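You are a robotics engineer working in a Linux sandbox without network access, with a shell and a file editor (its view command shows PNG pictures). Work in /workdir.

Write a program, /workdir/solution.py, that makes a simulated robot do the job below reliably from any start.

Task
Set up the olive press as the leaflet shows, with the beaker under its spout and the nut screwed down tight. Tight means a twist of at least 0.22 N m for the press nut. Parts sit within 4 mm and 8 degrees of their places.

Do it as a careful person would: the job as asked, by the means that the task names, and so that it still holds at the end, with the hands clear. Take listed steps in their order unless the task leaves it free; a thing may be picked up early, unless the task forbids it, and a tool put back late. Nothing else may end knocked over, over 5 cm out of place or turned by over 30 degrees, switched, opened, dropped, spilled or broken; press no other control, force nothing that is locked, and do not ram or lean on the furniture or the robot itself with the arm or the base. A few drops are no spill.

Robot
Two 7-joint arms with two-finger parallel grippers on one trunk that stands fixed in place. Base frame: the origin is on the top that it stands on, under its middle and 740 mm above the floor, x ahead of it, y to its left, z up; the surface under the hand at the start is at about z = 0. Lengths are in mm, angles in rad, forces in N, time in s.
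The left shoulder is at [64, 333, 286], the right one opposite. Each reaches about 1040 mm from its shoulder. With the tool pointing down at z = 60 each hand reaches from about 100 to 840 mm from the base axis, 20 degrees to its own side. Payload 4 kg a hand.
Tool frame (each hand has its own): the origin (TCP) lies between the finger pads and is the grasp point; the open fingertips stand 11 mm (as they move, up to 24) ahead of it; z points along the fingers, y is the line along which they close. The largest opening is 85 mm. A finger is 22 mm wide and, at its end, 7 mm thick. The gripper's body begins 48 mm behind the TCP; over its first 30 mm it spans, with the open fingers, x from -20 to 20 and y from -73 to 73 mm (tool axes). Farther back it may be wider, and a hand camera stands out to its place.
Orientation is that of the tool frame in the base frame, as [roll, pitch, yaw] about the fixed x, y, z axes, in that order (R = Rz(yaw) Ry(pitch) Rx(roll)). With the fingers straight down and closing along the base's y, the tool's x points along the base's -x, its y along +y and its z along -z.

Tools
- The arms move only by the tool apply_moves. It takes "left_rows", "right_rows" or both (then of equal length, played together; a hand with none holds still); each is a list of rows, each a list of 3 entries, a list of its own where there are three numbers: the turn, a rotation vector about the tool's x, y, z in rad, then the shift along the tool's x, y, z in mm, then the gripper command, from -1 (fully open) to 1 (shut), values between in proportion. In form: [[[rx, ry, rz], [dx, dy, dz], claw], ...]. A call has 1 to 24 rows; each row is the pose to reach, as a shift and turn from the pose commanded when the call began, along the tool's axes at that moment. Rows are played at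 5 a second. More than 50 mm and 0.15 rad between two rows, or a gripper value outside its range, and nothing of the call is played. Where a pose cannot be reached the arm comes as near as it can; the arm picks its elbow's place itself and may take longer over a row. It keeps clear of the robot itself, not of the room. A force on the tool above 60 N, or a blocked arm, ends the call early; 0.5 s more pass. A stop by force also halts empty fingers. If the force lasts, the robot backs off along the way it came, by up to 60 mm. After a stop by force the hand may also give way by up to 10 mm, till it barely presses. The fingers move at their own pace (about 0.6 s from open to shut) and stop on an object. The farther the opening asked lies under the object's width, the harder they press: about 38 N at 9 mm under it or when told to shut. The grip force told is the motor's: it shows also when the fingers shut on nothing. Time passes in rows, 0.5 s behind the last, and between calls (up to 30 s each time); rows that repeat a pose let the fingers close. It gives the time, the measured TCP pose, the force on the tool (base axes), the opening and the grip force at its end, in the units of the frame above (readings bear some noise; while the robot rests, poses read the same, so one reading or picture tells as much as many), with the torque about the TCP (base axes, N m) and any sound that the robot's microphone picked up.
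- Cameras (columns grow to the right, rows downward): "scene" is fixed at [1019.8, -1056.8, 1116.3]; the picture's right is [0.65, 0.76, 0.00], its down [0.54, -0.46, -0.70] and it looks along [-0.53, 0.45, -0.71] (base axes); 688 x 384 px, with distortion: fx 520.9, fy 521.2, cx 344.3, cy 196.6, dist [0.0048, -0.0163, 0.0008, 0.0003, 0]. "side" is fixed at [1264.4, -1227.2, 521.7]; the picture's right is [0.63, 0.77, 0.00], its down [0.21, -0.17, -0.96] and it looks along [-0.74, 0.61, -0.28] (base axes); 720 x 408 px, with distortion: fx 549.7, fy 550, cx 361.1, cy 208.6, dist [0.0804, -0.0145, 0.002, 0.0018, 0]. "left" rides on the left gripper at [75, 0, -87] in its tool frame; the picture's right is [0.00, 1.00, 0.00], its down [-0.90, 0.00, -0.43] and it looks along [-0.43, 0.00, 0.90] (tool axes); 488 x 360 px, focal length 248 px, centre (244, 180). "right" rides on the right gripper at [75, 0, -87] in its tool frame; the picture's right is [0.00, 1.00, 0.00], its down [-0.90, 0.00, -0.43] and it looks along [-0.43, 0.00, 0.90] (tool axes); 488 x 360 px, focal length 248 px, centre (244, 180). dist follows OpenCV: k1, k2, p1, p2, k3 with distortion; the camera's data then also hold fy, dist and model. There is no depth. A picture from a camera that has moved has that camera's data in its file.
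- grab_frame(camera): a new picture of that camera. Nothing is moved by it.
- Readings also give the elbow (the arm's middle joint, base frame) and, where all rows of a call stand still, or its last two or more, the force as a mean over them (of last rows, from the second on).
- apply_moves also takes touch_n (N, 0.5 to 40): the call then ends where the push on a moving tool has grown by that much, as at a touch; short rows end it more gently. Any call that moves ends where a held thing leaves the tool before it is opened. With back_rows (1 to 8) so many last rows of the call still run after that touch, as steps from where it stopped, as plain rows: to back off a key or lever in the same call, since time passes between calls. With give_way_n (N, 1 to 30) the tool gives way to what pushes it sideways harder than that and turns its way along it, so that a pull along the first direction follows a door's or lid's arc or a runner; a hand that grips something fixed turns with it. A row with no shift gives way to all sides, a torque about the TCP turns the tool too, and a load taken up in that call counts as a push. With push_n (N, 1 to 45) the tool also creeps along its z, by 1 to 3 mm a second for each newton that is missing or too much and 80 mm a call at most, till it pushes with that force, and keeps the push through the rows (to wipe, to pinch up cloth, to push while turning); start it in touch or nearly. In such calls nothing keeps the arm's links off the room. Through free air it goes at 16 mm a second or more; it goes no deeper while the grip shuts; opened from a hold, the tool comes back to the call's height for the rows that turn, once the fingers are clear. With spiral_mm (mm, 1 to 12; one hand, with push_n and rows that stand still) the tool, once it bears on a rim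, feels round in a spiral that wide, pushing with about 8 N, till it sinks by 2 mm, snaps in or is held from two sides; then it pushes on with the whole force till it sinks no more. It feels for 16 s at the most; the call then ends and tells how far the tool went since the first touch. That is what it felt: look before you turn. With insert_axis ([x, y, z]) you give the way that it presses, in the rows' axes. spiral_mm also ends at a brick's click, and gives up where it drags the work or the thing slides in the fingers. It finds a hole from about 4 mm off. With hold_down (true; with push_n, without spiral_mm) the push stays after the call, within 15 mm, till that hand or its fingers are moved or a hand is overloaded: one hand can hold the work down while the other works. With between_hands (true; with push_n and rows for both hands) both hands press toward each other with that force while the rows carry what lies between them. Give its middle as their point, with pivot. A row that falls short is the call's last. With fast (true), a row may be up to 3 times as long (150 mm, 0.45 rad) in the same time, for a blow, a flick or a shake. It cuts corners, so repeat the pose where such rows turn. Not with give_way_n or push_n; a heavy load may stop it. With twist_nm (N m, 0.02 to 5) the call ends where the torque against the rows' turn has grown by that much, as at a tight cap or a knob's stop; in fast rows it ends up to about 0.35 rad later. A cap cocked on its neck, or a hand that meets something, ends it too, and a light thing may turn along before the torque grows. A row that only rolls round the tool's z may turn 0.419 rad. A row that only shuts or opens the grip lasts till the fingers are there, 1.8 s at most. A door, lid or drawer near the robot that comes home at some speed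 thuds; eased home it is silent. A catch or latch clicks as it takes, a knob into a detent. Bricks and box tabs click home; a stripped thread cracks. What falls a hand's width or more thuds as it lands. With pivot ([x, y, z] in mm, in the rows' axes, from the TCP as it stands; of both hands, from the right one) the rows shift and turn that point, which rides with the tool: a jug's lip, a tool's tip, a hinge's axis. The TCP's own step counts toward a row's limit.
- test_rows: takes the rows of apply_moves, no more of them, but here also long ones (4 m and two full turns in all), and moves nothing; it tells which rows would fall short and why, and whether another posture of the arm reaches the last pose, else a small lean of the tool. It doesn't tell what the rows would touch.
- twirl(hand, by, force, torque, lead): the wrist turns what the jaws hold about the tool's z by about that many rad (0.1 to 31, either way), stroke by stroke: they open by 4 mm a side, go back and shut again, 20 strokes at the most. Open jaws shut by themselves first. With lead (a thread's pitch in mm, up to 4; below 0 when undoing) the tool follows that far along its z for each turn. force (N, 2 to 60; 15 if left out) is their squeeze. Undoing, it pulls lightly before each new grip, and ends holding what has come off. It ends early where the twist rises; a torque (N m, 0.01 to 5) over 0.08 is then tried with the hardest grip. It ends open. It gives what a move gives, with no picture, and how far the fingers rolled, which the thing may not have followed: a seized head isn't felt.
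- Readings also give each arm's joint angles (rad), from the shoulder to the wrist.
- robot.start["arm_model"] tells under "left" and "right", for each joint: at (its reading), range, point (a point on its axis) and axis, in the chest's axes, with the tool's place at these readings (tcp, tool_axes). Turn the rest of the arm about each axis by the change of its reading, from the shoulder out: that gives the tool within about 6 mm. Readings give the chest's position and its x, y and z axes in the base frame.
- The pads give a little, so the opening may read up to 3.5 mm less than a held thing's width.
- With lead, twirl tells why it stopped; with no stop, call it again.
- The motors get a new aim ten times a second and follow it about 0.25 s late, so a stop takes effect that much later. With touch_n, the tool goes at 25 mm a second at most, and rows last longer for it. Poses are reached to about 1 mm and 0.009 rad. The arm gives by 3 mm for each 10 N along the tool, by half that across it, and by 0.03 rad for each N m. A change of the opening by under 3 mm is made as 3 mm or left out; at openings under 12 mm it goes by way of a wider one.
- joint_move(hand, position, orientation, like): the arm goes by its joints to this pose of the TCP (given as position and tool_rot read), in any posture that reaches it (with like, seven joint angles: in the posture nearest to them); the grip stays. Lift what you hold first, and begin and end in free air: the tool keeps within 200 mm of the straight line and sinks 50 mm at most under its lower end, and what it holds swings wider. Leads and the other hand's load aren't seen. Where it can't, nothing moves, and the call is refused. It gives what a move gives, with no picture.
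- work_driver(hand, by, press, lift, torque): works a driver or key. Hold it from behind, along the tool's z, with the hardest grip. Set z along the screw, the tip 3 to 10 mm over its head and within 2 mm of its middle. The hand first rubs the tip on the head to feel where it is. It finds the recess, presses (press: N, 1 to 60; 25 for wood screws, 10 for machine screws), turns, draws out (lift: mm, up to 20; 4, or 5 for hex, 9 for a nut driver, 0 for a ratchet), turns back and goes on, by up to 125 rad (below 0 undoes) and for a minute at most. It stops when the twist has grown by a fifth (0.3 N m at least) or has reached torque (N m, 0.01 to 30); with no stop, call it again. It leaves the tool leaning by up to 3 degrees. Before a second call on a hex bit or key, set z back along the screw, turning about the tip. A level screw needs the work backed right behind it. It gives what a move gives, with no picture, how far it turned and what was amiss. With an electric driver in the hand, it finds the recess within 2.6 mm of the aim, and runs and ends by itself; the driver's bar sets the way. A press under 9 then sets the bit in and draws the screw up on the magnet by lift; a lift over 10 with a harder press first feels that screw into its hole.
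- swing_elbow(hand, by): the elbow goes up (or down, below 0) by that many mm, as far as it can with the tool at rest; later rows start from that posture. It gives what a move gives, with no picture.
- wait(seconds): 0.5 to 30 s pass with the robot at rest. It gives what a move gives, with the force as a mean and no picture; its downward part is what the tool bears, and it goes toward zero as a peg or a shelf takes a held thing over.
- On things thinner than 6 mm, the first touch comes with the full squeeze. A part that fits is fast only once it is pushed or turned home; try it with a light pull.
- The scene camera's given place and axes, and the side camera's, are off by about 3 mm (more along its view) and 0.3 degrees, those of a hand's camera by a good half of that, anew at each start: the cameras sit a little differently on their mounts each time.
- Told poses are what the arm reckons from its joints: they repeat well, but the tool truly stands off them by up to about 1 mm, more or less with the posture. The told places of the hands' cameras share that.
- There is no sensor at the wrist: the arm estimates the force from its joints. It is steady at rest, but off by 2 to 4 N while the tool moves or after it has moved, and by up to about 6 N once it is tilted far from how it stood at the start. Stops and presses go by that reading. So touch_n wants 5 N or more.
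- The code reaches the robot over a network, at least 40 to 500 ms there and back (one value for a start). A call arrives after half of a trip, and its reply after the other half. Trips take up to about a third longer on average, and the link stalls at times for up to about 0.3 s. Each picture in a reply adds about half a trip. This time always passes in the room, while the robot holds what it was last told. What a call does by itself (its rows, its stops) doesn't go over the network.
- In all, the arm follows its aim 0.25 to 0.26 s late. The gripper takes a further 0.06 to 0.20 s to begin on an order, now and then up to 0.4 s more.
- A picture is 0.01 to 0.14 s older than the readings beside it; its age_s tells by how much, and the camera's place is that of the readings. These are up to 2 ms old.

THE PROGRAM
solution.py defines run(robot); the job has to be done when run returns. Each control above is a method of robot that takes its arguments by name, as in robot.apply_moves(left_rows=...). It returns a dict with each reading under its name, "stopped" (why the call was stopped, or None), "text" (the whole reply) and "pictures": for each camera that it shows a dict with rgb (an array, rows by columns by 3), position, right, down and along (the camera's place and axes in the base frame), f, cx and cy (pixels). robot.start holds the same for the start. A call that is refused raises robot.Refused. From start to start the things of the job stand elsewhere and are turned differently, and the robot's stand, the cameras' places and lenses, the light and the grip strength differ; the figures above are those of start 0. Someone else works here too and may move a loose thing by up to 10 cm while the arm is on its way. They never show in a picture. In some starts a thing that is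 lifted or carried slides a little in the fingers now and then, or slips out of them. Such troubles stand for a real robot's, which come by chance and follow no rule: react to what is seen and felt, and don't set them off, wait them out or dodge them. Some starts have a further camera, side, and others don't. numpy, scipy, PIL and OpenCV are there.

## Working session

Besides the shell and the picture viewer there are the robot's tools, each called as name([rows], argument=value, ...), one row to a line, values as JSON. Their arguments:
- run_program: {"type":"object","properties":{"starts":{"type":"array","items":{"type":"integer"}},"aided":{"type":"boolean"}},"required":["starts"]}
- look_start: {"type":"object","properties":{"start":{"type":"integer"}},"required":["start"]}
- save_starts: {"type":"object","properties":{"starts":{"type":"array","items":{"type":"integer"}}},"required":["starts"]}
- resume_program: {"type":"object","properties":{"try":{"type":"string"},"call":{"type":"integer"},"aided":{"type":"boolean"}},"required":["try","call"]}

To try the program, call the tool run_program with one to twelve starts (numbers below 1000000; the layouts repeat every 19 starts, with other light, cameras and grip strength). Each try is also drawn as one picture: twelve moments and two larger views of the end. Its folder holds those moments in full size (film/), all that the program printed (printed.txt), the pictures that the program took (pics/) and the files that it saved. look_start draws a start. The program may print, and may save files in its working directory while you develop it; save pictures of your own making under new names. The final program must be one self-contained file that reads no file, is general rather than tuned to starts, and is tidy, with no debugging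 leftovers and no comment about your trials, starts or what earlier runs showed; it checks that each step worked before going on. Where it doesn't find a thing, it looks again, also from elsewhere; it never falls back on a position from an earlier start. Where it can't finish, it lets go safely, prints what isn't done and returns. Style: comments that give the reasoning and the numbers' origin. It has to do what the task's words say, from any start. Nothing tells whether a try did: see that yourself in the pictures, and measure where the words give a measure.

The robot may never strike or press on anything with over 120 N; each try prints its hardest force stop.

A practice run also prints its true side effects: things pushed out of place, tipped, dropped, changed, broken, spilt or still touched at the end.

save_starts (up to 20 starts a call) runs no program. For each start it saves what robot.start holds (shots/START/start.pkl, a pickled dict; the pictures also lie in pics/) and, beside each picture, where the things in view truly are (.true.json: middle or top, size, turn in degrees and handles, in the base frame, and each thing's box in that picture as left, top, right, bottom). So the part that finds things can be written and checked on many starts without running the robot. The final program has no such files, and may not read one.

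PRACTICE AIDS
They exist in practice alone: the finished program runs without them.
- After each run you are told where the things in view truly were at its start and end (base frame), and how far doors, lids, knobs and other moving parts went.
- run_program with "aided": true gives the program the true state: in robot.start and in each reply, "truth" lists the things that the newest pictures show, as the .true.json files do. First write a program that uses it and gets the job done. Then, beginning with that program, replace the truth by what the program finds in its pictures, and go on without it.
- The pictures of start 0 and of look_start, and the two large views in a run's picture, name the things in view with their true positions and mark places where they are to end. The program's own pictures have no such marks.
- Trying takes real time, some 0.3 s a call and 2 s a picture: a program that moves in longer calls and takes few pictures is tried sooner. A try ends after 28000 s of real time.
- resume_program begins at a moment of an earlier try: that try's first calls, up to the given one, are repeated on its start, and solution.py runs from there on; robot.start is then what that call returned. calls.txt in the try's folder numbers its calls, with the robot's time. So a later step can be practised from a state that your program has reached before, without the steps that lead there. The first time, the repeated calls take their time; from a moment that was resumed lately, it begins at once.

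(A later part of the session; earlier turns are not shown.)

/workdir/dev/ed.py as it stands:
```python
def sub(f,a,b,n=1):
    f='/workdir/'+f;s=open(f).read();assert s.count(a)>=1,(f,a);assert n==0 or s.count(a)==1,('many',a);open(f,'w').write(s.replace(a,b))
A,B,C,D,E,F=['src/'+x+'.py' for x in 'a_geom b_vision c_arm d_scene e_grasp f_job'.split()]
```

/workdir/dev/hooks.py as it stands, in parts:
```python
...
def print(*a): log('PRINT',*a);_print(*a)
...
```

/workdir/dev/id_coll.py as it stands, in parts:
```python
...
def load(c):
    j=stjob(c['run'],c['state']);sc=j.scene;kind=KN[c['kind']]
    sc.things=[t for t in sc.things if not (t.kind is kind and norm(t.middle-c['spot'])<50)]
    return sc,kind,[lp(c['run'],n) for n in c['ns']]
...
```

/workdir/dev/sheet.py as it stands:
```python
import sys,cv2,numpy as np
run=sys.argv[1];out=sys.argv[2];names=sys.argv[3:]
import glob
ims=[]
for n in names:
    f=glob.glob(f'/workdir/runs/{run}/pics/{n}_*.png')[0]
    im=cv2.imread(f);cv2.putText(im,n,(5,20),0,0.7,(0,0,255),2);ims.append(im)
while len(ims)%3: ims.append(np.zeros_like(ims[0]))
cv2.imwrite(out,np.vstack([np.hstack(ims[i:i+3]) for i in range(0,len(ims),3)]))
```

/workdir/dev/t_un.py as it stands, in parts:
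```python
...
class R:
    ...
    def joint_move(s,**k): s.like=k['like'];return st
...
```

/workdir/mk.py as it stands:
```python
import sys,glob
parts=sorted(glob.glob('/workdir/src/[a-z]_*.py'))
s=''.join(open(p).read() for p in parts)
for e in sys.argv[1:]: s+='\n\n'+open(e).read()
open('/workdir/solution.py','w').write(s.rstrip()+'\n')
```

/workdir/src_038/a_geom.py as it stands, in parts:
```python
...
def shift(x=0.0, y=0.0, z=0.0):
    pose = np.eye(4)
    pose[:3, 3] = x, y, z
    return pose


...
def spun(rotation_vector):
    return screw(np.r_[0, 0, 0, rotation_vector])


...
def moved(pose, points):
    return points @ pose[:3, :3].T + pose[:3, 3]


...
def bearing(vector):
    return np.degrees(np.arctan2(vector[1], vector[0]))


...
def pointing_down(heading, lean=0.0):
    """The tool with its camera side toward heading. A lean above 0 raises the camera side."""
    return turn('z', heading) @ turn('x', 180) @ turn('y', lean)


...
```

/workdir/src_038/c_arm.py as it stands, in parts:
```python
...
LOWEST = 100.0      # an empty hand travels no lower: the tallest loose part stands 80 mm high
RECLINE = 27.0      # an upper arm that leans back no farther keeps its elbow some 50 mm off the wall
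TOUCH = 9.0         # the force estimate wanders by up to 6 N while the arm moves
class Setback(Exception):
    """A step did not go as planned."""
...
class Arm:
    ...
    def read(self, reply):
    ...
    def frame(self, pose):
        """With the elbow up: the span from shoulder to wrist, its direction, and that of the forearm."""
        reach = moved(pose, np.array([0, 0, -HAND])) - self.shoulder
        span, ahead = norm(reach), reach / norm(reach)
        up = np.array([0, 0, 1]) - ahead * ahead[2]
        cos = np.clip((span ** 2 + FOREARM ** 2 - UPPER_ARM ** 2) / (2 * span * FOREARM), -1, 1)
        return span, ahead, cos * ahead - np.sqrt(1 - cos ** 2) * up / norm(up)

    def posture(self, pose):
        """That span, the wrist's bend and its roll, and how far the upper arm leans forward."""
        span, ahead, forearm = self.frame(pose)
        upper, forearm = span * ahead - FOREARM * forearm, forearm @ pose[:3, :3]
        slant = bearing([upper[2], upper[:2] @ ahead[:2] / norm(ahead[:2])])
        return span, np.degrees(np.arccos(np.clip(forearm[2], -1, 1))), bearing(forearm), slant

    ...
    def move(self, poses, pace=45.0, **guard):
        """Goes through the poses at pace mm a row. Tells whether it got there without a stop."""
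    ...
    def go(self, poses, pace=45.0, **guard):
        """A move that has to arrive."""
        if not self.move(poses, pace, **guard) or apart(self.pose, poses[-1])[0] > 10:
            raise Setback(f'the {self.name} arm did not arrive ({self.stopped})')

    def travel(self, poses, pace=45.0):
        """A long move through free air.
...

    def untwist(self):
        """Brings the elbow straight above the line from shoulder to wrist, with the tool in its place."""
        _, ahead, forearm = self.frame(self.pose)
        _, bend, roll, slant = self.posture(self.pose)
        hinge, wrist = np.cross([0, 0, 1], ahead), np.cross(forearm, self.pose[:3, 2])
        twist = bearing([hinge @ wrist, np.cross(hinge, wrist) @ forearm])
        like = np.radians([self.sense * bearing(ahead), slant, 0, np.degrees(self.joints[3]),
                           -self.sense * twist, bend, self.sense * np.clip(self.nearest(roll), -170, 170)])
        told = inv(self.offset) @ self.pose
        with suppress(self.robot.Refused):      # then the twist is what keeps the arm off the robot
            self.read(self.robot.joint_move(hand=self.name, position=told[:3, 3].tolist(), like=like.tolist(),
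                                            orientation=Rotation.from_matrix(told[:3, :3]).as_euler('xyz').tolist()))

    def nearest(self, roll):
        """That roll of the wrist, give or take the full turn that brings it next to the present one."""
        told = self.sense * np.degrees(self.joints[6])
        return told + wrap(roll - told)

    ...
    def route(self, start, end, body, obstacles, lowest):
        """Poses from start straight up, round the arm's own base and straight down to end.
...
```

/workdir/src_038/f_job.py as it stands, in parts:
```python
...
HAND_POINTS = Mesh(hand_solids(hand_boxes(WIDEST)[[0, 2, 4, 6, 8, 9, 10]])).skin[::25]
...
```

```bash
cd /workdir; export OMP_NUM_THREADS=1 PYTHONPATH=$PYTHONPATH:dev; cat dev/lp.py; cat dev/hooks.py | head -80; python3 - <<'E'
import pickle,numpy as np
st=pickle.load(open('/workdir/runs/039_start103/st.pkl','rb'))
print(st.keys())
import glob
f=glob.glob('/workdir/shots/*/start.pkl')[0]
s=pickle.load(open(f,'rb'))
for k,v in s['arm_model']['right'].items(): print(k,v)
E
```

```text
import sys;sys.path.insert(0,'/workdir')
import pickle,glob,numpy as np,cv2
from solution import *
np.set_printoptions(suppress=True,precision=1,linewidth=200)
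def P6(T): u=unscrew(T);return np.r_[u[:3],np.degrees(u[3:])]
def lp(run,n):
    d=pickle.load(open(f'/workdir/runs/{run}/p{n:03d}.pkl','rb'))
    return Picture(dict(rgb=cv2.imdecode(d['png'],1),f=d['f'],cx=d['c'][0],cy=d['c'][1]),d['tool'],d['mount'],d['opening'])
def ov(p,items,k=6,box=None,gam=.75):
    im=cv2.resize(p.rgb[:,:,::-1],None,fx=k,fy=k,interpolation=cv2.INTER_CUBIC);im=((im/255.)**gam*255).astype(np.uint8).copy()
    for mesh,T,*o in items:
        e=inv(p.eye);pts,_=p.outline(mesh,e@T,[m.front(e@w) for m,w in (o[0] if o else [])])
        for u,v in p.project(pts): cv2.circle(im,(int((k*(u+.5)-.5)*16),int((k*(v+.5)-.5)*16)),16 if k>2 else 10,(0,255,0),-1,cv2.LINE_AA,4)
    return im if box is None else im[box[1]*k:box[3]*k,box[0]*k:box[2]*k]
def mont(ims,cols,out='/workdir/v/a.png'):
    while len(ims)%cols: ims.append(0*ims[0])
    cv2.imwrite(out,np.vstack([np.hstack(ims[i:i+cols]) for i in range(0,len(ims),cols)]))
# ---- development hooks
import pickle,time,traceback,sys as _sys
np.set_printoptions(suppress=True,precision=1,linewidth=200)
_log=open('log.txt','w');_jl=open('joints.txt','w');_n=[0];CALLS=[0];CLOCK=[0]
def log(*a): _print('[%d %.0fs]'%(CALLS[0],CLOCK[0]),*a,file=_log,flush=True)
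_print=print
def print(*a): log('PRINT',*a);_print(*a)
def P6(T): u=unscrew(T);return np.r_[u[:3],np.degrees(u[3:])]
class Spy:
    def __init__(s,r): s.r=r;s.start=r.start;s.Refused=r.Refused
    def __getattr__(s,n):
        def f(**k):
            CALLS[0]+=1
            try: out=getattr(s.r,n)(**k)
            except s.r.Refused as e: log('REFUSED',n,str(e)[:200]);raise
            CLOCK[0]=out.get('clock',CLOCK[0])
            if n=='test_rows' and 'fall short' in out['text']: log('  test:',out['text'][:260].replace('\n',' '))
            if n in('apply_moves','wait','swing_elbow','joint_move'):
                a='left' if 'left_rows' in k or k.get('hand')=='left' else 'right'
                _print(CALLS[0],n[:5],a[0],'%.1f'%CLOCK[0],np.round(out[a+'_position']).astype(int),np.round(np.degrees(out[a+'_joint angles'])).astype(int),np.round(out[a+'_elbow']).astype(int),file=_jl,flush=True)
                g={x:y for x,y in k.items() if not x.endswith('_rows')}
                snd=[l for l in out['text'].split('\n') if 'sound' in l.lower() or 'heard' in l.lower()]
                if out['stopped'] or snd or VERBOSE or out[a+'_elbow'][0]<-110 or out[a+'_joint angles'][5]<0:
                    log('   ',a[0],len(k.get(a+'_rows',[])),g or '',np.array(out[a+'_position']),'F',np.array(out[a+'_wrist_force']),'el',np.round(out[a+'_elbow']),'w',out[a+'_gripper_width'],out[a+'_grip_force'],(out['stopped'] or '')[:70],*snd)
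            return out
        return f
VERBOSE=False
def overlay(p,items,name):
    im=cv2.resize(p.rgb[:,:,::-1],None,fx=2,fy=2,interpolation=cv2.INTER_CUBIC);im=((im/255.)**.75*255).astype(np.uint8).copy()
    for mesh,T,others in items:
        e=inv(p.eye);pts,_=p.outline(mesh,e@T,[m.front(e@w) for m,w in others])
        for u,v in p.project(pts)[::2]: cv2.circle(im,(int((2*u+.5)*16),int((2*v+.5)*16)),12,(0,255,0),-1,cv2.LINE_AA,4)
    cv2.imwrite('o%03d_%s.jpg'%(CALLS[0],name.replace(' ','_')),im)
_pic=Arm.picture;LAST=[None]
def _picture(s):
    p=LAST[0]=_pic(s);pickle.dump(dict(tool=p.tool,mount=s.mount,opening=s.opening,f=p.focus,c=p.middle+.5,png=cv2.imencode('.png',p.rgb)[1]),open('p%03d.pkl'%CALLS[0],'wb'));return p
Arm.picture=_picture
_match=match
FITS=[]
def match(*a,**k): r=_match(*a,**k);FITS.append(r[1]);return r
def hook(cls,name,after):
    f=getattr(cls,name)
    def g(s,*a,**k):
        r=None
        try: r=f(s,*a,**k);return r
        finally:
            try: after(s,r,*a,**k)
            except Exception: log('HOOK',traceback.format_exc())
    setattr(cls,name,g)
def _ch(j,p,*a):
    if p is None: return
    c=j.scene.cloud(p.thing);log('plan',p.thing.kind.name,'' if tilt(p.thing.pose)<5 else 'FALLEN tilt%d w%d -> tilt%d'%(tilt(p.thing.pose),p.grasp.width,tilt(p.goal)),'' if p.goal[2,3]>50 else 'to %s'%p.goal[:2,3].round(),p.arm.name,'at',p.thing.pose[:3,3],'lean',round(np.degrees(np.arcsin(p.grasp.tool[2,0]))),'room %.1f/%.1f ease %d/%d'%(room(p.pick,p.opening,c),room(p.place,p.grasp.release,c),p.arm.ease(p.pick),p.arm.ease(p.place)))
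hook(Job,'choose',_ch)
def shares(): return np.round(100*np.array(FITS[-5:])).astype(int)
def _cl(j,r,*a,**k):
    p=j.plan
    log('  held',P6(p.held@p.grasp.tool),'share',shares(),'w',p.arm.opening);overlay(LAST[0],[(p.thing.kind.mesh,p.thing.pose,j.scene.others(p.thing))],'held')
hook(Job,'check_load',_cl)
def _in(j,r,pl,pics,fresh):
    t=pl.thing
    if t is None: log('  inspect LOST',shares());overlay(LAST[0],[],'insp');return
    log('  inspect',t.kind.name,'fresh' if fresh else 'other',P6(inv(j.press)@t.pose),'misfit %.1f'%pl.misfit,'share',shares(),'' if pics and LAST[0] is pics[0] else 'SECOND LOOK');overlay(LAST[0],[(t.kind.mesh,t.pose,j.scene.others(t))],'insp')
hook(Job,'inspect',_in)
_rev=Scene.review
def _review(s,P,*a,**k):
    b={t:t.pose for t in s.things};_rev(s,P,*a,**k)
    d=dict(gone=[(t.kind.name,b[t][:2,3].round().tolist()) for t in b if t not in s.things],new=[(kn(t.kind),t.pose[:3,3].round().tolist()) for t in s.things if t not in b],moved=[(t.kind.name,round(float(apart(t.pose,b[t])[0]),1)) for t in s.things if t in b and apart(t.pose,b[t])[0]>2.5],lacks=[k.name for k in STOCK if s.lacks(k)])
    if len(d['new'])>8: d['new']=len(d['new'])
    if any(d.values()): log('  review',len(P),{k:v for k,v in d.items() if v})
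    if len(P)==1: overlay(P[0],[(t.kind.mesh,t.pose,s.others(t)) for t in s.things],'rev')
Scene.review=_review
def save(j):
    i=_n[0];_n[0]+=1
    pickle.dump(dict(i=i,calls=CALLS[0],things=[(kn(t.kind),t.pose,t.loose) for t in j.scene.things],dropped=[k.name for k in j.scene.dropped],last={k.name:v for k,v in j.scene.last.items()},places=[j.scene.things.index(p.thing) if p.thing in j.scene.things else None for p in j.places],arm=j.arm.name,arms={n:(a.mount,a.offset,a.claw) for n,a in j.arms.items()}),open('state%02d.pkl'%i,'wb'));log('STATE',i)
def _pr(j,r): log('press',P6(j.press),[(a.offset[:3,3],P6(inv(MOUNT)@a.mount)) for a in j.arms.values()]);save(j)
hook(Job,'prepare',_pr)
hook(Job,'take_stock',lambda j,r,*a:save(j))
def _ti(j,r,pl): nut=pl.thing;log('nut',P6(inv(j.press)@nut.pose),shares());overlay(LAST[0],[(nut.kind.mesh,nut.pose,[])],'nut')
hook(Job,'tighten',_ti)
_t0=Job.tighten
dict_keys(['stopped', 'text', 'clock', 'left_position', 'left_tool_rot', 'left_wrist_force', 'left_moment', 'left_gripper_width', 'left_grip_force', 'left_joint angles', 'left_elbow', 'right_position', 'right_tool_rot', 'right_wrist_force', 'right_moment', 'right_gripper_width', 'right_grip_force', 'right_joint angles', 'right_elbow', "right joints allow a turn about the tool's z of", 'chest position', 'chest axes', 'truth', 'arm_model'])
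at [0.29671, 0.16877, 0.93253, 1.38492, -0.14067, 1.6523, -2.5241]
range [[-3.05433, 3.05433], [-2.19911, 2.19911], [-3.05433, 3.05433], [0.03491, 2.53073], [-3.05433, 3.05433], [-2.04204, 2.04204], [-3.05433, 3.05433]]
point [[60.0, -330.0, -128.3], [61.6, -335.1, 0.0], [97.2, -330.9, 207.4], [134.7, -315.5, 414.0], [307.8, -430.6, 430.6], [393.9, -491.6, 439.5], [394.9, -491.0, 272.0]]
axis [[0.0, 0.0, 1.0], [-0.2923, 0.9563, 0.0], [-0.1606, -0.0491, -0.9858], [0.583, 0.8012, -0.1348], [-0.8124, 0.577, -0.0839], [0.5787, 0.8155, 0.005], [-0.005, -0.0025, 1.0]]
slides [False, False, False, False, False, False, False]
tcp [395.6, -490.7, 130.0]
tool_axes [[-1.0, -0.0004, -0.005], [-0.0004, 1.0, 0.0025], [0.005, 0.0025, -1.0]]
```

```bash
cd /workdir; export OMP_NUM_THREADS=1 PYTHONPATH=$PYTHONPATH:dev; ls runs/*/joints.txt | wc -l; cat > dev/t_sw.py <<'E'
from lp import *
s=pickle.load(open(glob.glob('/workdir/shots/*/start.pkl')[0],'rb'))
def fk(m,j):
    T=np.eye(4)
    for a,at,p,ax in zip(j,m['at'],m['point'],m['axis']):
        T=T@shift(*p)@spun(np.multiply(ax,a-at))@shift(*-np.array(p))
    t=shift(*m['tcp']);t[:3,:3]=np.array(m['tool_axes']).T
    return T@t
res=[]
for f in sorted(glob.glob('runs/*/joints.txt')):
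    last={}
    for l in open(f):
        w=l.replace('[',' ').replace(']',' ').split()
        if len(w)<17 or w[1] not in('apply','joint'): continue
        n={'l':'left','r':'right'}[w[2]];pos=np.array(w[4:7],float);j=np.radians(np.array(w[7:14],float))
        if w[1]=='joint' and n in last:
            m=s['arm_model'][n];a=last[n]
            P=np.array([fk(m,a+(j-a)*t)[:3,3] for t in np.linspace(0,1,11)])
            d=P-(P[0]+np.linspace(0,1,11)[:,None]*(P[-1]-P[0]))
            res.append((norm(d,axis=1).max(),-d[:,2].min(),pos[2],np.degrees(abs(j-a)).max(),np.degrees(a[5]),np.degrees(a[2])))
        last[n]=j
r=np.array(res);print(len(r))
print(np.percentile(r[:,0],[10,50,75,90,95,99,100]))
for lo,hi in((0,8),(8,12),(12,16),(16,20),(20,30),(30,50),(50,999)):
    k=(r[:,0]>=lo)&(r[:,0]<hi);print(lo,hi,k.sum(),'low',(k&(r[:,2]<250)).sum(),'sink',r[k,1].max(initial=0).round(1),'maxjoint',np.percentile(r[k,3],[0,50,100]) if k.any() else '')
print(r[r[:,0]>30])
E
python3 dev/t_sw.py
```

```text
64
1769
[  1.    4.5   7.9  11.6  14.6  33.  401.6]
0 8 1333 low 483 sink 7.2 maxjoint [ 0. 32. 62.]
8 12 281 low 235 sink 11.1 maxjoint [25. 33. 70.]
12 16 84 low 68 sink 13.6 maxjoint [28. 36. 78.]
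16 20 21 low 15 sink 14.7 maxjoint [29. 43. 81.]
20 30 28 low 21 sink 22.3 maxjoint [35. 52. 95.]
30 50 11 low 9 sink 36.2 maxjoint [47. 59. 95.]
50 999 11 low 5 sink 72.3 maxjoint [ 73. 109. 298.]
[[  38.4   26.5  145.    60.    32.   -54. ]
 [  68.2   47.5  149.    73.    28.    63. ]
 [  33.8   19.8  112.    47.    23.   -47. ]
 [ 113.5   65.7  100.   108.    18.   -62. ]
 [  38.9   27.9   96.    53.    49.    49. ]
 [  36.6   -0.   281.    90.    67.   -30. ]
 [  54.7   -0.   282.   105.    75.    35. ]
 [  62.5   -0.   340.   116.   105.   -32. ]
 [ 133.4   -0.   257.   127.   102.   -44. ]
 [  32.2   26.1  196.    52.    34.    52. ]
 [  65.3   -0.   348.   113.   106.   -37. ]
 [  30.1   20.2  142.    49.    22.   -52. ]
 [  49.3   28.2  111.    74.    22.    58. ]
 [ 123.6   72.3  112.   109.    27.    70. ]
 [  32.7   22.4  136.    58.    30.    51. ]
 [  36.3   23.7  133.    63.    27.   -51. ]
 [  30.2   -0.   252.    95.    58.   -58. ]
 [ 225.9   -0.   303.   298.    88.   -28. ]
 [ 114.8   71.3  116.   104.    30.    71. ]
 [  43.8   36.2  220.    59.    53.    60. ]
 [  65.9   44.8   96.    75.    23.   -52. ]
 [ 401.6   19.   317.   178.  -100.  -135. ]]
```

```bash
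cd /workdir; export OMP_NUM_THREADS=1 PYTHONPATH=$PYTHONPATH:dev; python3 - <<'E'
from ed import *
s=open('/workdir/'+C).read()
a=s.index('    def untwist(self):');b=s.index('    def nearest(self, roll):')
new='''    def untwisted(self):
        """The joint angles with the tool in its place and the elbow straight above the line from shoulder to wrist."""
        _, ahead, forearm = self.frame(self.pose)
        _, bend, roll, slant = self.posture(self.pose)
        hinge, wrist = np.cross([0, 0, 1], ahead), np.cross(forearm, self.pose[:3, 2])
        twist = bearing([hinge @ wrist, np.cross(hinge, wrist) @ forearm])
        return np.radians([self.sense * bearing(ahead), slant, 0, np.degrees(self.joints[3]),
                           -self.sense * twist, bend, self.sense * np.clip(self.nearest(roll), -170, 170)])

    def untwist(self):
        """Goes to those angles.

        On the way the hand strays from its place, by some 12 mm if a joint turns by 0.6 rad, so it goes in
        such strides. A wrist that has bent over the other way has to be turned round at once, and so aloft.
        """
        pose, flipped = self.pose, self.joints[5] < 0
        aloft = flipped and self.move([shift(z=max(0, ALOFT - pose[2, 3])) @ pose], pace=30)
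        stride, goal, told = 2 * np.pi if aloft else 0.6, self.untwisted(), inv(self.offset) @ self.pose
        position, orientation = told[:3, 3].tolist(), Rotation.from_matrix(told[:3, :3]).as_euler('xyz').tolist()
        with suppress(self.robot.Refused):      # then the twist is what keeps the arm off the robot
            for _ in np.arange(0, abs(goal - self.joints).max(), stride):
                like = self.joints + (goal - self.joints) * stride / max(stride, *abs(goal - self.joints))
                self.read(self.robot.joint_move(hand=self.name, position=position, orientation=orientation,
                                                like=like.tolist()))
                if self.stopped:
                    raise Setback(f'the {self.name} arm was stopped ({self.stopped})')
        if flipped:
            self.go([pose], pace=30)

'''
open('/workdir/'+C,'w').write(s[:a]+new+s[b:])
sub(C,"RECLINE = 27.0 ","ALOFT = 380.0       # from here a hand with its load may sink by 50 mm and still pass over spindle and leaflet\nRECLINE = 27.0 ")
E
cat > dev/x_un.py <<'E'
def run(robot):
    np.set_printoptions(precision=1,suppress=True,linewidth=200)
    arm=Arm(robot,'right');m=robot.start['arm_model']['right']
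    def fk(j):
        T=np.eye(4)
        for a,at,p,ax in zip(j,m['at'],m['point'],m['axis']):
            T=T@shift(*p)@spun(np.multiply(ax,a-at))@shift(*-np.array(p))
        return moved(T,np.array(m['tcp']))
    class R:
        Refused=robot.Refused
        def __getattr__(s,n):
            def f(**k):
                a=arm.joints
                try: r=getattr(robot,n)(**k)
                except robot.Refused as e: print(n,'REFUSED',e);raise
                j=np.array(r['right_joint angles']);P=np.array([fk(a+(j-a)*t) for t in np.linspace(0,1,11)])
                print(n,r['clock'],r['right_position'],np.degrees(j),r['stopped'],('like',np.degrees(k['like']),'stray',norm(P-P[0],axis=1).max().round()) if n=='joint_move' else '')
                return r
            return f
    arm.robot=R()
    print(np.degrees(arm.joints))
    arm.untwist()
    print('--- large twists without a flip')
    for T,by in ((shift(420,-640,200)@pointing_down(-40,-20),-120),(shift(420,-640,200)@pointing_down(-40,0),-200),(shift(330,-600,260)@pointing_down(-40,0),-150)):
        arm.travel(arm.route(arm.pose,T,HAND_POINTS,np.array([[245.,-350,216]]),150))
        try: arm.read(arm.robot.swing_elbow(hand='right',by=by/3))
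        except robot.Refused: pass
        print('untwist from',np.degrees(arm.joints),'to',np.degrees(arm.untwisted()))
        arm.untwist()
E
python3 mk.py dev/x_un.py
```

```text
(no output)
```

resume_program(try="038_start103", call=476)

```text
start 103: the program ran to its end; ended at 940 s after 17 calls; force stops 0; side effects: none; picture: runs/040_start103/film.png
truly, at the start (base frame, mm): oil beaker middle [64.0, -743.0, 23.0], turned 88.0 degrees; filled press mat middle [439.0, -573.0, 12.0], turned 92.0 degrees; filled press mat middle [434.0, -736.0, 12.0], turned 85.0 degrees; basket half middle [142.0, -599.0, 40.0], turned 85.0 degrees; basket staple middle [313.0, -572.0, 37.0], turned 95.0 degrees; half plate middle [451.0, -160.0, 16.0], turned 91.0 degrees; basket half middle [156.0, -106.0, 40.0], turned 77.0 degrees; basket staple middle [308.0, -517.0, 37.0], turned 95.0 degrees; half plate middle [440.0, 12.0, 16.0], turned 99.0 degrees; press block middle [303.0, -203.0, 12.0], turned 102.0 degrees; press block middle [281.0, -127.0, 12.0], turned 68.0 degrees; press block middle [319.0, -71.0, 12.0], turned 90.0 degrees; press block middle [288.0, -11.0, 12.0], turned 77.0 degrees; thrust disc middle [302.0, -779.0, 9.0], turned 94.0 degrees; press nut middle [226.0, 99.0, 11.0], turned 149.0 degrees; leaflet middle [-99.0, -632.0, 133.0], turned 92.0 degrees
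truly, at the end (base frame, mm): oil beaker middle [374.0, -349.0, 39.0], turned 85.0 degrees; filled press mat middle [246.0, -349.0, 110.0], turned 46.0 degrees; filled press mat middle [246.0, -351.0, 87.0], turned 23.0 degrees; basket half middle [282.0, -350.0, 115.0], turned -90.0 degrees; basket staple middle [244.0, -267.0, 140.0], turned -91.0 degrees; half plate middle [451.0, -160.0, 16.0], turned 91.0 degrees; basket half middle [207.0, -350.0, 115.0], turned 90.0 degrees; basket staple middle [379.0, -535.0, 4.0], turned -144.0 degrees; half plate middle [440.0, 12.0, 16.0], turned 99.0 degrees; press block middle [303.0, -203.0, 12.0], turned 102.0 degrees; press block middle [281.0, -127.0, 12.0], turned 68.0 degrees; press block middle [319.0, -71.0, 12.0], turned 90.0 degrees; press block middle [288.0, -11.0, 12.0], turned 77.0 degrees; thrust disc middle [302.0, -779.0, 9.0], turned 94.0 degrees; press nut middle [226.0, 99.0, 11.0], turned 149.0 degrees; staple rest middle [310.0, -545.0, 20.0], turned 95.0 degrees
 380.6] [-26.3  -9.2  -1.3 109.5  11.   49.9 -22.1] None ('like', array([-24.2,  -9.1,   0. , 108.1,  11.9,  50.4, -23.3]), 'stray', np.float64(246.0))
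apply_moves 905.4 [400.3, -537.6, 113.8] [ 14.5  27.2  52.3 143.1  49.8 -18.8 -66.4] None 
--- large twists without a flip
apply_moves 909.0 [524.6, -675.3, 175.9] [-43.2  42.  -12.6  70.4   9.5  66.7 -10.7] None 
apply_moves 910.9 [419.4, -640.2, 200.2] [-44.8  43.   -8.   66.8   4.8  90.6  -3.1] None 
swing_elbow 913.3 [419.2, -640.3, 200.0] [-61.4  50.4 -46.4  65.9  27.8  95.7 -21.1] None 
untwist from [-61.4  50.4 -46.4  65.9  27.8  95.7 -21.1] to [-40.7  42.5   0.   65.9   0.2  90.5   0.4]
joint_move 915.8 [419.0, -639.9, 200.1] [-47.4  43.4 -13.6  66.7   7.9  90.9  -5.9] None ('like', array([-46.1,  44.6, -12. ,  65.9,   7.4,  91.9,  -5.1]), 'stray', np.float64(8.0))
joint_move 917.5 [418.7, -640.0, 199.8] [-40.4  42.5   0.7  67.1  -0.1  90.4   0.7] None ('like', array([-40.7,  42.5,   0. ,  65.9,   0.2,  90.5,   0.4]), 'stray', np.float64(2.0))
apply_moves 919.3 [420.1, -640.2, 200.5] [-40.9  28.    0.   89.9  -0.1  62.1   1. ] None 
swing_elbow 922.5 [420.2, -640.4, 200.1] [-76.1  43.3 -63.4  88.4  39.7  73.4 -32.8] None 
untwist from [-76.1  43.3 -63.4  88.4  39.7  73.4 -32.8] to [-40.8  28.1   0.   88.4  -0.1  62.2   0.9]
joint_move 925.1 [419.9, -640.7, 200.3] [-58.6  31.1 -27.6  89.   15.5  63.9 -12.3] None ('like', array([-57. ,  35.1, -29. ,  88.4,  18.1,  67.3, -14.5]), 'stray', np.float64(14.0))
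joint_move 927.4 [420.9, -640.3, 199.8] [-41.2  28.4  -0.4  89.4   0.   62.6   1. ] None ('like', array([-40.8,  28.1,  -0. ,  88.4,  -0.1,  62.2,   0.9]), 'stray', np.float64(6.0))
apply_moves 929.2 [328.9, -599.8, 259.8] [-45.   12.6   0.6 101.3  -0.4  65.8   5.4] None 
swing_elbow 932.8 [328.9, -599.9, 259.5] [-95.5  31.1 -76.2  99.6  31.4  74.4 -27.9] None 
untwist from [-95.5  31.1 -76.2  99.6  31.4  74.4 -27.9] to [-45.2  12.7   0.   99.6  -0.1  65.9   5. ]
joint_move 935.5 [328.8, -599.4, 259.4] [-76.8  17.  -40.5 100.2  11.8  67.   -7.3] None ('like', array([-72.8,  22.8, -41.8,  99.6,  17.2,  70.6, -13.1]), 'stray', np.float64(13.0))
joint_move 938.1 [328.7, -600.1, 259.5] [-49.1  12.9  -4.8 101.    1.4  66.    3.5] None ('like', array([-50. ,  13.4,  -6.1,  99.7,   1.7,  66.1,   3.1]), 'stray', np.float64(5.0))
joint_move 939.4 [328.6, -600.0, 259.4] [-45.5  12.7  -0.3 101.2   0.3  65.9   4.7] None ('like', array([-45.2,  12.7,   0. ,  99.6,  -0.1,  65.9,   5. ]), 'stray', np.float64(1.0))
```

```bash
cd /workdir; head -8 runs/040_start103/printed.txt; python3 mk.py; diff solution.py solution_038.py | wc -l; awk 'length>120' solution.py | head; python3 -m pyflakes solution.py 2>&1 | head
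```

```text
[-55.5  26.9 -40.1 141.  -63.7 -29.9  48.7]
apply_moves 891.7 [400.9, -537.1, 380.9] [-129.8   17.5 -122.4  108.1 -143.1  -58.2  133.8] None 
joint_move 902.1 [400.6, -536.9, 380.6] [-26.3  -9.2  -1.3 109.5  11.   49.9 -22.1] None ('like', array([-24.2,  -9.1,   0. , 108.1,  11.9,  50.4, -23.3]), 'stray', np.float64(246.0))
apply_moves 905.4 [400.3, -537.6, 113.8] [ 14.5  27.2  52.3 143.1  49.8 -18.8 -66.4] None 
--- large twists without a flip
apply_moves 909.0 [524.6, -675.3, 175.9] [-43.2  42.  -12.6  70.4   9.5  66.7 -10.7] None 
apply_moves 910.9 [419.4, -640.2, 200.2] [-44.8  43.   -8.   66.8   4.8  90.6  -3.1] None 
swing_elbow 913.3 [419.2, -640.3, 200.0] [-61.4  50.4 -46.4  65.9  27.8  95.7 -21.1] None 
38
python3.13: No module named pyflakes
```

run_program(starts=[104,105,106,107,108,109])

```text
start 104: the program ran to its end; ended at 1407 s after 752 calls; force stops 0; side effects: none; picture: runs/041_start104/film.png
truly, at the start (base frame, mm): oil beaker middle [178.0, -737.0, 23.0], turned 64.0 degrees; filled press mat middle [437.0, -536.0, 12.0], turned 99.0 degrees; filled press mat middle [432.0, -734.0, 12.0], turned 85.0 degrees; basket half middle [173.0, -568.0, 40.0], turned 95.0 degrees; basket staple middle [296.0, -620.0, 37.0], turned 81.0 degrees; half plate middle [461.0, -134.0, 16.0], turned 96.0 degrees; basket half middle [119.0, -144.0, 40.0], turned 105.0 degrees; basket staple middle [305.0, -564.0, 37.0], turned 81.0 degrees; half plate middle [442.0, 35.0, 16.0], turned 81.0 degrees; press block middle [278.0, -187.0, 12.0], turned 70.0 degrees; press block middle [237.0, -123.0, 12.0], turned 85.0 degrees; press block middle [248.0, -57.0, 12.0], turned 88.0 degrees; press block middle [306.0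, -15.0, 12.0], turned 90.0 degrees; thrust disc middle [279.0, -746.0, 9.0], turned 99.0 degrees; press nut middle [285.0, 62.0, 11.0], turned -154.0 degrees; staple rest middle [300.0, -592.0, 20.0], turned 81.0 degrees
truly, at the end (base frame, mm): oil beaker middle [375.0, -351.0, 39.0], turned -71.0 degrees; filled press mat middle [246.0, -352.0, 110.0], turned 114.0 degrees; filled press mat middle [246.0, -350.0, 87.0], turned 23.0 degrees; basket half middle [282.0, -350.0, 115.0], turned -90.0 degrees; basket staple middle [245.0, -266.0, 140.0], turned -90.0 degrees; half plate middle [276.0, -351.0, 137.0], turned -90.0 degrees; basket half middle [207.0, -349.0, 115.0], turned 90.0 degrees; basket staple middle [245.0, -433.0, 140.0], turned 89.0 degrees; half plate middle [213.0, -350.0, 137.0], turned 90.0 degrees; press block middle [275.0, -350.0, 169.0], turned 0.0 degrees; press block middle [214.0, -350.0, 169.0], turned -1.0 degrees; press block middle [246.0, -381.0, 145.0], turned 90.0 degrees; press block middle [245.0, -319.0, 145.0], turned 90.0 degrees; thrust disc middle [245.0, -350.0, 190.0], turned -127.0 degrees; press nut middle [245.0, -350.0, 210.0], turned 133.0 degrees; staple rest middle [300.0, -592.0, 20.0], turned 81.0 degrees
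The press is set up and its nut is tight.

start 105: the program ran to its end; ended at 1365 s after 757 calls; force stops 0; side effects: none; picture: runs/041_start105/film.png
truly, at the start (base frame, mm): oil beaker middle [171.0, -693.0, 23.0], turned 80.0 degrees; filled press mat middle [434.0, -492.0, 12.0], turned 102.0 degrees; filled press mat middle [410.0, -705.0, 12.0], turned 99.0 degrees; basket half middle [174.0, -523.0, 40.0], turned 75.0 degrees; basket staple middle [307.0, -525.0, 37.0], turned 98.0 degrees; half plate middle [448.0, -112.0, 16.0], turned 96.0 degrees; basket half middle [174.0, -80.0, 40.0], turned 77.0 degrees; basket staple middle [300.0, -470.0, 37.0], turned 98.0 degrees; half plate middle [453.0, 82.0, 16.0], turned 75.0 degrees; press block middle [353.0, -118.0, 12.0], turned 89.0 degrees; press block middle [325.0, -70.0, 12.0], turned 97.0 degrees; press block middle [307.0, -18.0, 12.0], turned 98.0 degrees; press block middle [333.0, 37.0, 12.0], turned 98.0 degrees; thrust disc middle [269.0, -687.0, 9.0], turned 91.0 degrees; press nut middle [301.0, 110.0, 11.0], turned 161.0 degrees; staple rest middle [304.0, -498.0, 20.0], turned 98.0 degrees
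truly, at the end (base frame, mm): oil beaker middle [374.0, -299.0, 39.0], turned -161.0 degrees; filled press mat middle [246.0, -301.0, 110.0], turned 117.0 degrees; filled press mat middle [246.0, -301.0, 87.0], turned 54.0 degrees; basket half middle [284.0, -299.0, 115.0], turned -90.0 degrees; basket staple middle [245.0, -216.0, 140.0], turned -90.0 degrees; half plate middle [213.0, -300.0, 137.0], turned 90.0 degrees; basket half middle [208.0, -298.0, 115.0], turned 90.0 degrees; basket staple middle [245.0, -381.0, 140.0], turned 88.0 degrees; half plate middle [275.0, -300.0, 137.0], turned -90.0 degrees; press block middle [246.0, -269.0, 145.0], turned 90.0 degrees; press block middle [246.0, -331.0, 145.0], turned 90.0 degrees; press block middle [277.0, -299.0, 169.0], turned -179.0 degrees; press block middle [214.0, -300.0, 169.0], turned -179.0 degrees; thrust disc middle [246.0, -300.0, 190.0], turned 92.0 degrees; press nut middle [245.0, -300.0, 210.0], turned -19.0 degrees
The press is set up and its nut is tight.

start 106: the program ran to its end; ended at 1215 s after 756 calls; force stops 0; side effects: none; picture: runs/041_start106/film.png
truly, at the start (base frame, mm): oil beaker middle [175.0, -669.0, 23.0], turned 93.0 degrees; filled press mat middle [424.0, -497.0, 12.0], turned 102.0 degrees; filled press mat middle [415.0, -683.0, 12.0], turned 82.0 degrees; basket half middle [194.0, -521.0, 40.0], turned 98.0 degrees; basket staple middle [302.0, -555.0, 37.0], turned 100.0 degrees; half plate middle [450.0, -114.0, 16.0], turned 79.0 degrees; basket half middle [166.0, -60.0, 40.0], turned 59.0 degrees; basket staple middle [292.0, -500.0, 37.0], turned 100.0 degrees; half plate middle [441.0, 33.0, 16.0], turned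 98.0 degrees; press block middle [325.0, -140.0, 12.0], turned 108.0 degrees; press block middle [311.0, -74.0, 12.0], turned 87.0 degrees; press block middle [317.0, -28.0, 12.0], turned 88.0 degrees; press block middle [332.0, 21.0, 12.0], turned 92.0 degrees; thrust disc middle [289.0, -718.0, 9.0], turned 81.0 degrees; press nut middle [301.0, 140.0, 11.0], turned 172.0 degrees; staple rest middle [297.0, -527.0, 20.0], turned 100.0 degrees
truly, at the end (base frame, mm): oil beaker middle [374.0, -300.0, 39.0], turned 63.0 degrees; filled press mat middle [245.0, -301.0, 110.0], turned 118.0 degrees; filled press mat middle [245.0, -299.0, 87.0], turned 37.0 degrees; basket half middle [282.0, -298.0, 115.0], turned -91.0 degrees; basket staple middle [245.0, -216.0, 140.0], turned -87.0 degrees; half plate middle [214.0, -300.0, 137.0], turned 90.0 degrees; basket half middle [207.0, -299.0, 115.0], turned 90.0 degrees; basket staple middle [245.0, -381.0, 140.0], turned 93.0 degrees; half plate middle [277.0, -300.0, 137.0], turned -90.0 degrees; press block middle [247.0, -270.0, 145.0], turned 90.0 degrees; press block middle [214.0, -299.0, 169.0], turned 180.0 degrees; press block middle [277.0, -298.0, 169.0], turned 180.0 degrees; press block middle [247.0, -331.0, 145.0], turned 90.0 degrees; thrust disc middle [246.0, -299.0, 190.0], turned -84.0 degrees; press nut middle [245.0, -300.0, 210.0], turned -30.0 degrees; staple rest middle [297.0, -527.0, 20.0], turned 100.0 degrees
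The press is set up and its nut is tight.

start 107: the program ran to its end; ended at 1186 s after 767 calls; force stops 0; side effects: none; picture: runs/041_start107/film.png
truly, at the start (base frame, mm): oil beaker middle [203.0, -708.0, 23.0], turned 108.0 degrees; filled press mat middle [416.0, -511.0, 12.0], turned 89.0 degrees; filled press mat middle [425.0, -663.0, 12.0], turned 99.0 degrees; basket half middle [200.0, -525.0, 40.0], turned 87.0 degrees; basket staple middle [302.0, -537.0, 37.0], turned 98.0 degrees; half plate middle [442.0, -105.0, 16.0], turned 85.0 degrees; basket half middle [168.0, -35.0, 40.0], turned 113.0 degrees; basket staple middle [295.0, -481.0, 37.0], turned 98.0 degrees; half plate middle [464.0, 88.0, 16.0], turned 86.0 degrees; press block middle [318.0, -139.0, 12.0], turned 93.0 degrees; press block middle [300.0, -76.0, 12.0], turned 82.0 degrees; press block middle [327.0, -8.0, 12.0], turned 89.0 degrees; press block middle [314.0, 42.0, 12.0], turned 96.0 degrees; thrust disc middle [295.0, -719.0, 9.0], turned 92.0 degrees; press nut middle [231.0, 132.0, 11.0], turned -178.0 degrees; leaflet middle [34.0, -723.0, 133.0], turned 88.0 degrees
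truly, at the end (base frame, mm): oil beaker middle [374.0, -300.0, 39.0], turned 33.0 degrees; filled press mat middle [246.0, -299.0, 87.0], turned 104.0 degrees; filled press mat middle [245.0, -301.0, 110.0], turned 56.0 degrees; basket half middle [282.0, -300.0, 115.0], turned -90.0 degrees; basket staple middle [244.0, -218.0, 140.0], turned -89.0 degrees; half plate middle [214.0, -299.0, 137.0], turned 90.0 degrees; basket half middle [208.0, -301.0, 115.0], turned 90.0 degrees; basket staple middle [244.0, -383.0, 140.0], turned 90.0 degrees; half plate middle [276.0, -301.0, 137.0], turned -90.0 degrees; press block middle [247.0, -331.0, 145.0], turned 90.0 degrees; press block middle [246.0, -269.0, 145.0], turned 90.0 degrees; press block middle [214.0, -299.0, 169.0], turned 180.0 degrees; press block middle [276.0, -300.0, 169.0], turned -179.0 degrees; thrust disc middle [245.0, -300.0, 190.0], turned -74.0 degrees; press nut middle [245.0, -300.0, 210.0], turned 139.0 degrees; leaflet middle [34.0, -723.0, 133.0], turned 88.0 degrees
The press is set up and its nut is tight.

start 108: the program ran to its end; ended at 1492 s after 865 calls; force stops 0; side effects: none; picture: runs/041_start108/film.png
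truly, at the start (base frame, mm): oil beaker middle [191.0, -696.0, 23.0], turned 101.0 degrees; filled press mat middle [415.0, -522.0, 12.0], turned 80.0 degrees; filled press mat middle [429.0, -687.0, 12.0], turned 100.0 degrees; basket half middle [207.0, -549.0, 40.0], turned 84.0 degrees; basket staple middle [306.0, -552.0, 37.0], turned 96.0 degrees; half plate middle [457.0, -96.0, 16.0], turned 99.0 degrees; basket half middle [200.0, -40.0, 40.0], turned 92.0 degrees; basket staple middle [300.0, -496.0, 37.0], turned 96.0 degrees; half plate middle [461.0, 95.0, 16.0], turned 79.0 degrees; press block middle [303.0, -156.0, 12.0], turned 78.0 degrees; press block middle [304.0, -73.0, 12.0], turned 94.0 degrees; press block middle [347.0, -25.0, 12.0], turned 83.0 degrees; press block middle [359.0, 24.0, 12.0], turned 84.0 degrees; thrust disc middle [289.0, -712.0, 9.0], turned 93.0 degrees; press nut middle [270.0, 128.0, 11.0], turned -151.0 degrees; leaflet middle [24.0, -671.0, 133.0], turned 88.0 degrees
truly, at the end (base frame, mm): oil beaker middle [373.0, -299.0, 39.0], turned -12.0 degrees; filled press mat middle [245.0, -298.0, 110.0], turned 96.0 degrees; filled press mat middle [246.0, -301.0, 87.0], turned 55.0 degrees; basket half middle [283.0, -301.0, 115.0], turned -91.0 degrees; basket staple middle [246.0, -217.0, 140.0], turned -89.0 degrees; half plate middle [214.0, -300.0, 137.0], turned 90.0 degrees; basket half middle [208.0, -300.0, 115.0], turned 90.0 degrees; basket staple middle [244.0, -382.0, 140.0], turned 91.0 degrees; half plate middle [275.0, -300.0, 137.0], turned -90.0 degrees; press block middle [246.0, -269.0, 145.0], turned 90.0 degrees; press block middle [214.0, -300.0, 169.0], turned 0.0 degrees; press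 block middle [277.0, -299.0, 169.0], turned -180.0 degrees; press block middle [246.0, -331.0, 145.0], turned 90.0 degrees; thrust disc middle [246.0, -300.0, 190.0], turned -73.0 degrees; press nut middle [245.0, -300.0, 210.0], turned 139.0 degrees; staple rest middle [303.0, -525.0, 20.0], turned 95.0 degrees
Setback: the beaker is not where it was put.
The press is set up and its nut is tight.

start 109: the program ran to its end; ended at 1185 s after 722 calls; force stops 0; side effects: none; picture: runs/041_start109/film.png
truly, at the start (base frame, mm): oil beaker middle [194.0, -686.0, 23.0], turned 88.0 degrees; filled press mat middle [395.0, -480.0, 12.0], turned 90.0 degrees; filled press mat middle [421.0, -628.0, 12.0], turned 80.0 degrees; basket half middle [186.0, -526.0, 40.0], turned 89.0 degrees; basket staple middle [278.0, -511.0, 37.0], turned 78.0 degrees; half plate middle [451.0, -97.0, 16.0], turned 87.0 degrees; basket half middle [142.0, -53.0, 40.0], turned 73.0 degrees; basket staple middle [290.0, -456.0, 37.0], turned 78.0 degrees; half plate middle [459.0, 78.0, 16.0], turned 77.0 degrees; press block middle [300.0, -122.0, 12.0], turned 84.0 degrees; press block middle [349.0, -74.0, 12.0], turned 90.0 degrees; press block middle [279.0, -9.0, 12.0], turned 86.0 degrees; press block middle [330.0, 81.0, 12.0], turned 98.0 degrees; thrust disc middle [289.0, -724.0, 9.0], turned 105.0 degrees; press nut middle [167.0, 119.0, 11.0], turned -159.0 degrees; staple rest middle [284.0, -483.0, 20.0], turned 78.0 degrees
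truly, at the end (base frame, mm): oil beaker middle [373.0, -299.0, 39.0], turned -152.0 degrees; filled press mat middle [245.0, -300.0, 87.0], turned 105.0 degrees; filled press mat middle [245.0, -300.0, 110.0], turned 34.0 degrees; basket half middle [282.0, -300.0, 115.0], turned -90.0 degrees; basket staple middle [245.0, -217.0, 140.0], turned -91.0 degrees; half plate middle [213.0, -300.0, 137.0], turned 90.0 degrees; basket half middle [207.0, -300.0, 115.0], turned 90.0 degrees; basket staple middle [244.0, -382.0, 140.0], turned 89.0 degrees; half plate middle [275.0, -300.0, 137.0], turned -90.0 degrees; press block middle [276.0, -299.0, 169.0], turned -180.0 degrees; press block middle [214.0, -299.0, 169.0], turned -180.0 degrees; press block middle [246.0, -331.0, 145.0], turned 90.0 degrees; press block middle [246.0, -269.0, 145.0], turned 90.0 degrees; thrust disc middle [245.0, -300.0, 190.0], turned -164.0 degrees; press nut middle [245.0, -300.0, 210.0], turned 162.0 degrees
The press is set up and its nut is tight.
```

```bash
cd /workdir; cp -r src src_041; cp solution.py solution_041.py; ls runs/041_start108/pics | grep png | tr '\n' ' '
```

```text
000_left.png 000_right.png 000_scene.png 000_side.png 003_right.png 006_left.png 023_right.png 033_right.png 041_right.png 052_right.png 069_left.png 077_left.png 087_left.png 096_left.png 102_left.png 108_left.png 120_right.png 126_right.png 131_right.png 137_right.png 143_right.png 150_right.png 156_right.png 161_right.png 168_right.png 174_right.png 181_right.png 186_right.png 191_right.png 199_right.png 204_right.png 212_right.png 224_right.png 231_right.png 238_right.png 242_right.png 247_right.png 254_right.png 260_right.png 267_right.png 279_right.png 285_right.png 292_right.png 300_right.png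 307_right.png 315_right.png 321_right.png 327_right.png 339_right.png 345_right.png 352_right.png 364_right.png 370_right.png 382_right.png 386_right.png 394_right.png 410_left.png 416_left.png 420_left.png 425_left.png 432_left.png 442_right.png 451_right.png 458_right.png 464_right.png 474_right.png 478_right.png 485_right.png 491_right.png 500_right.png 509_right.png 515_right.png 524_right.png 527_right.png 534_right.png 544_right.png 550_right.png 553_right.png 556_right.png 563_right.png 568_right.png 575_right.png 587_left.png 593_left.png 597_left.png 601_left.png 609_left.png 624_right.png 631_right.png 639_right.png 643_right.png 650_right.png 655_right.png 663_right.png 668_right.png 672_right.png 679_right.png 684_right.png 690_right.png 696_right.png 700_right.png 707_right.png 716_left.png 722_left.png 730_left.png 733_left.png 740_left.png 752_right.png 758_right.png 763_right.png 767_right.png 774_right.png 788_right.png 794_right.png 804_right.png 807_right.png 814_right.png 820_right.png 826_right.png 831_right.png 834_right.png 842_right.png 851_right.png 858_right.png 892_right.png 898_right.png 906_right.png 914_right.png 922_right.png 
```

View /workdir/runs/041_start108/film.png

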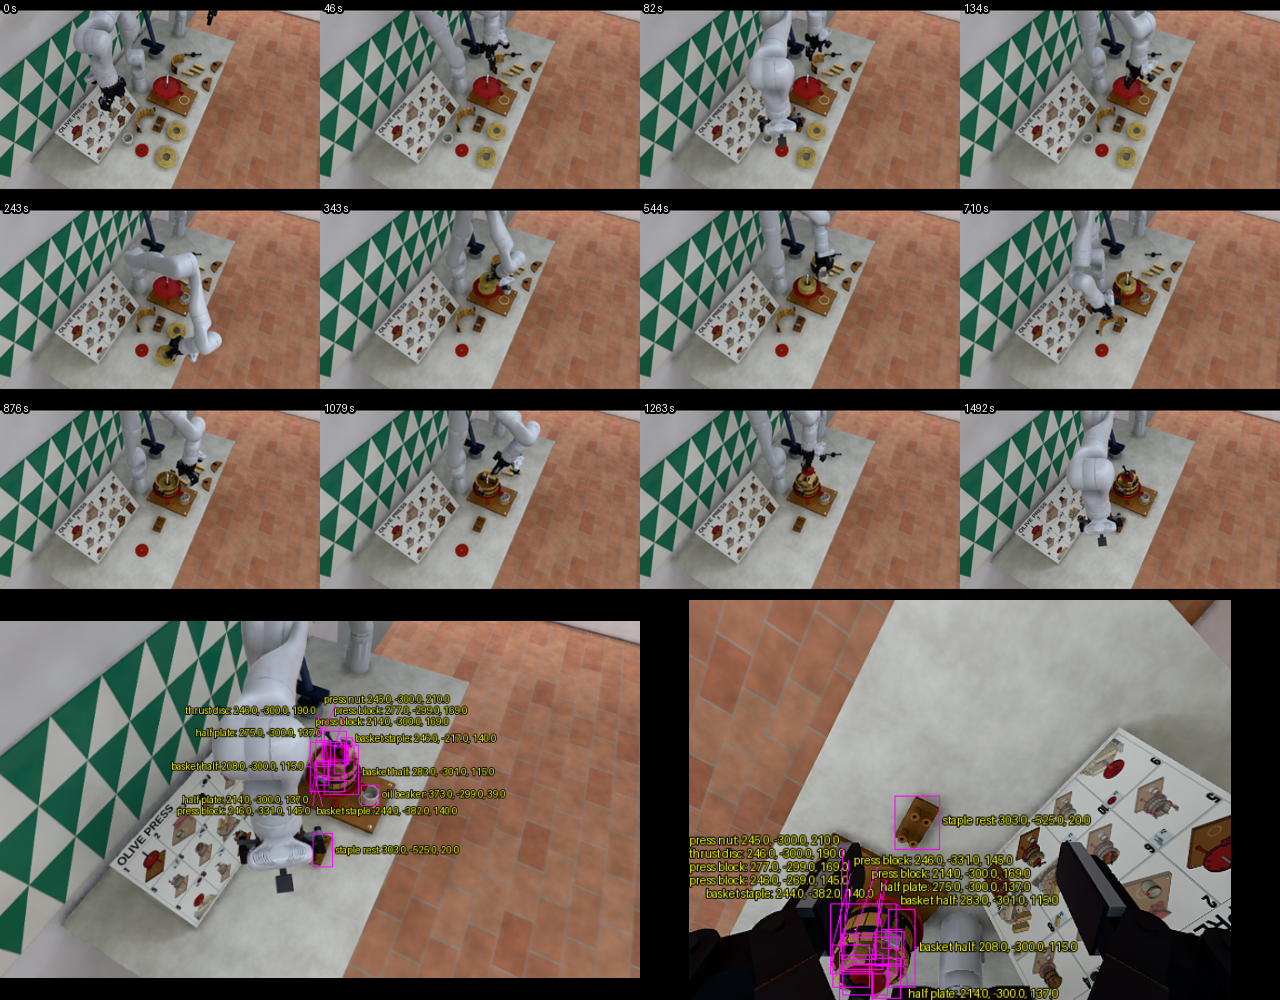

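```bash
cd /workdir; python3 dev/sheet.py 041_start108 v/s108.png 199 212 238 242 247 254 260 267 279 285 292 300
```

```text
(no output)
```

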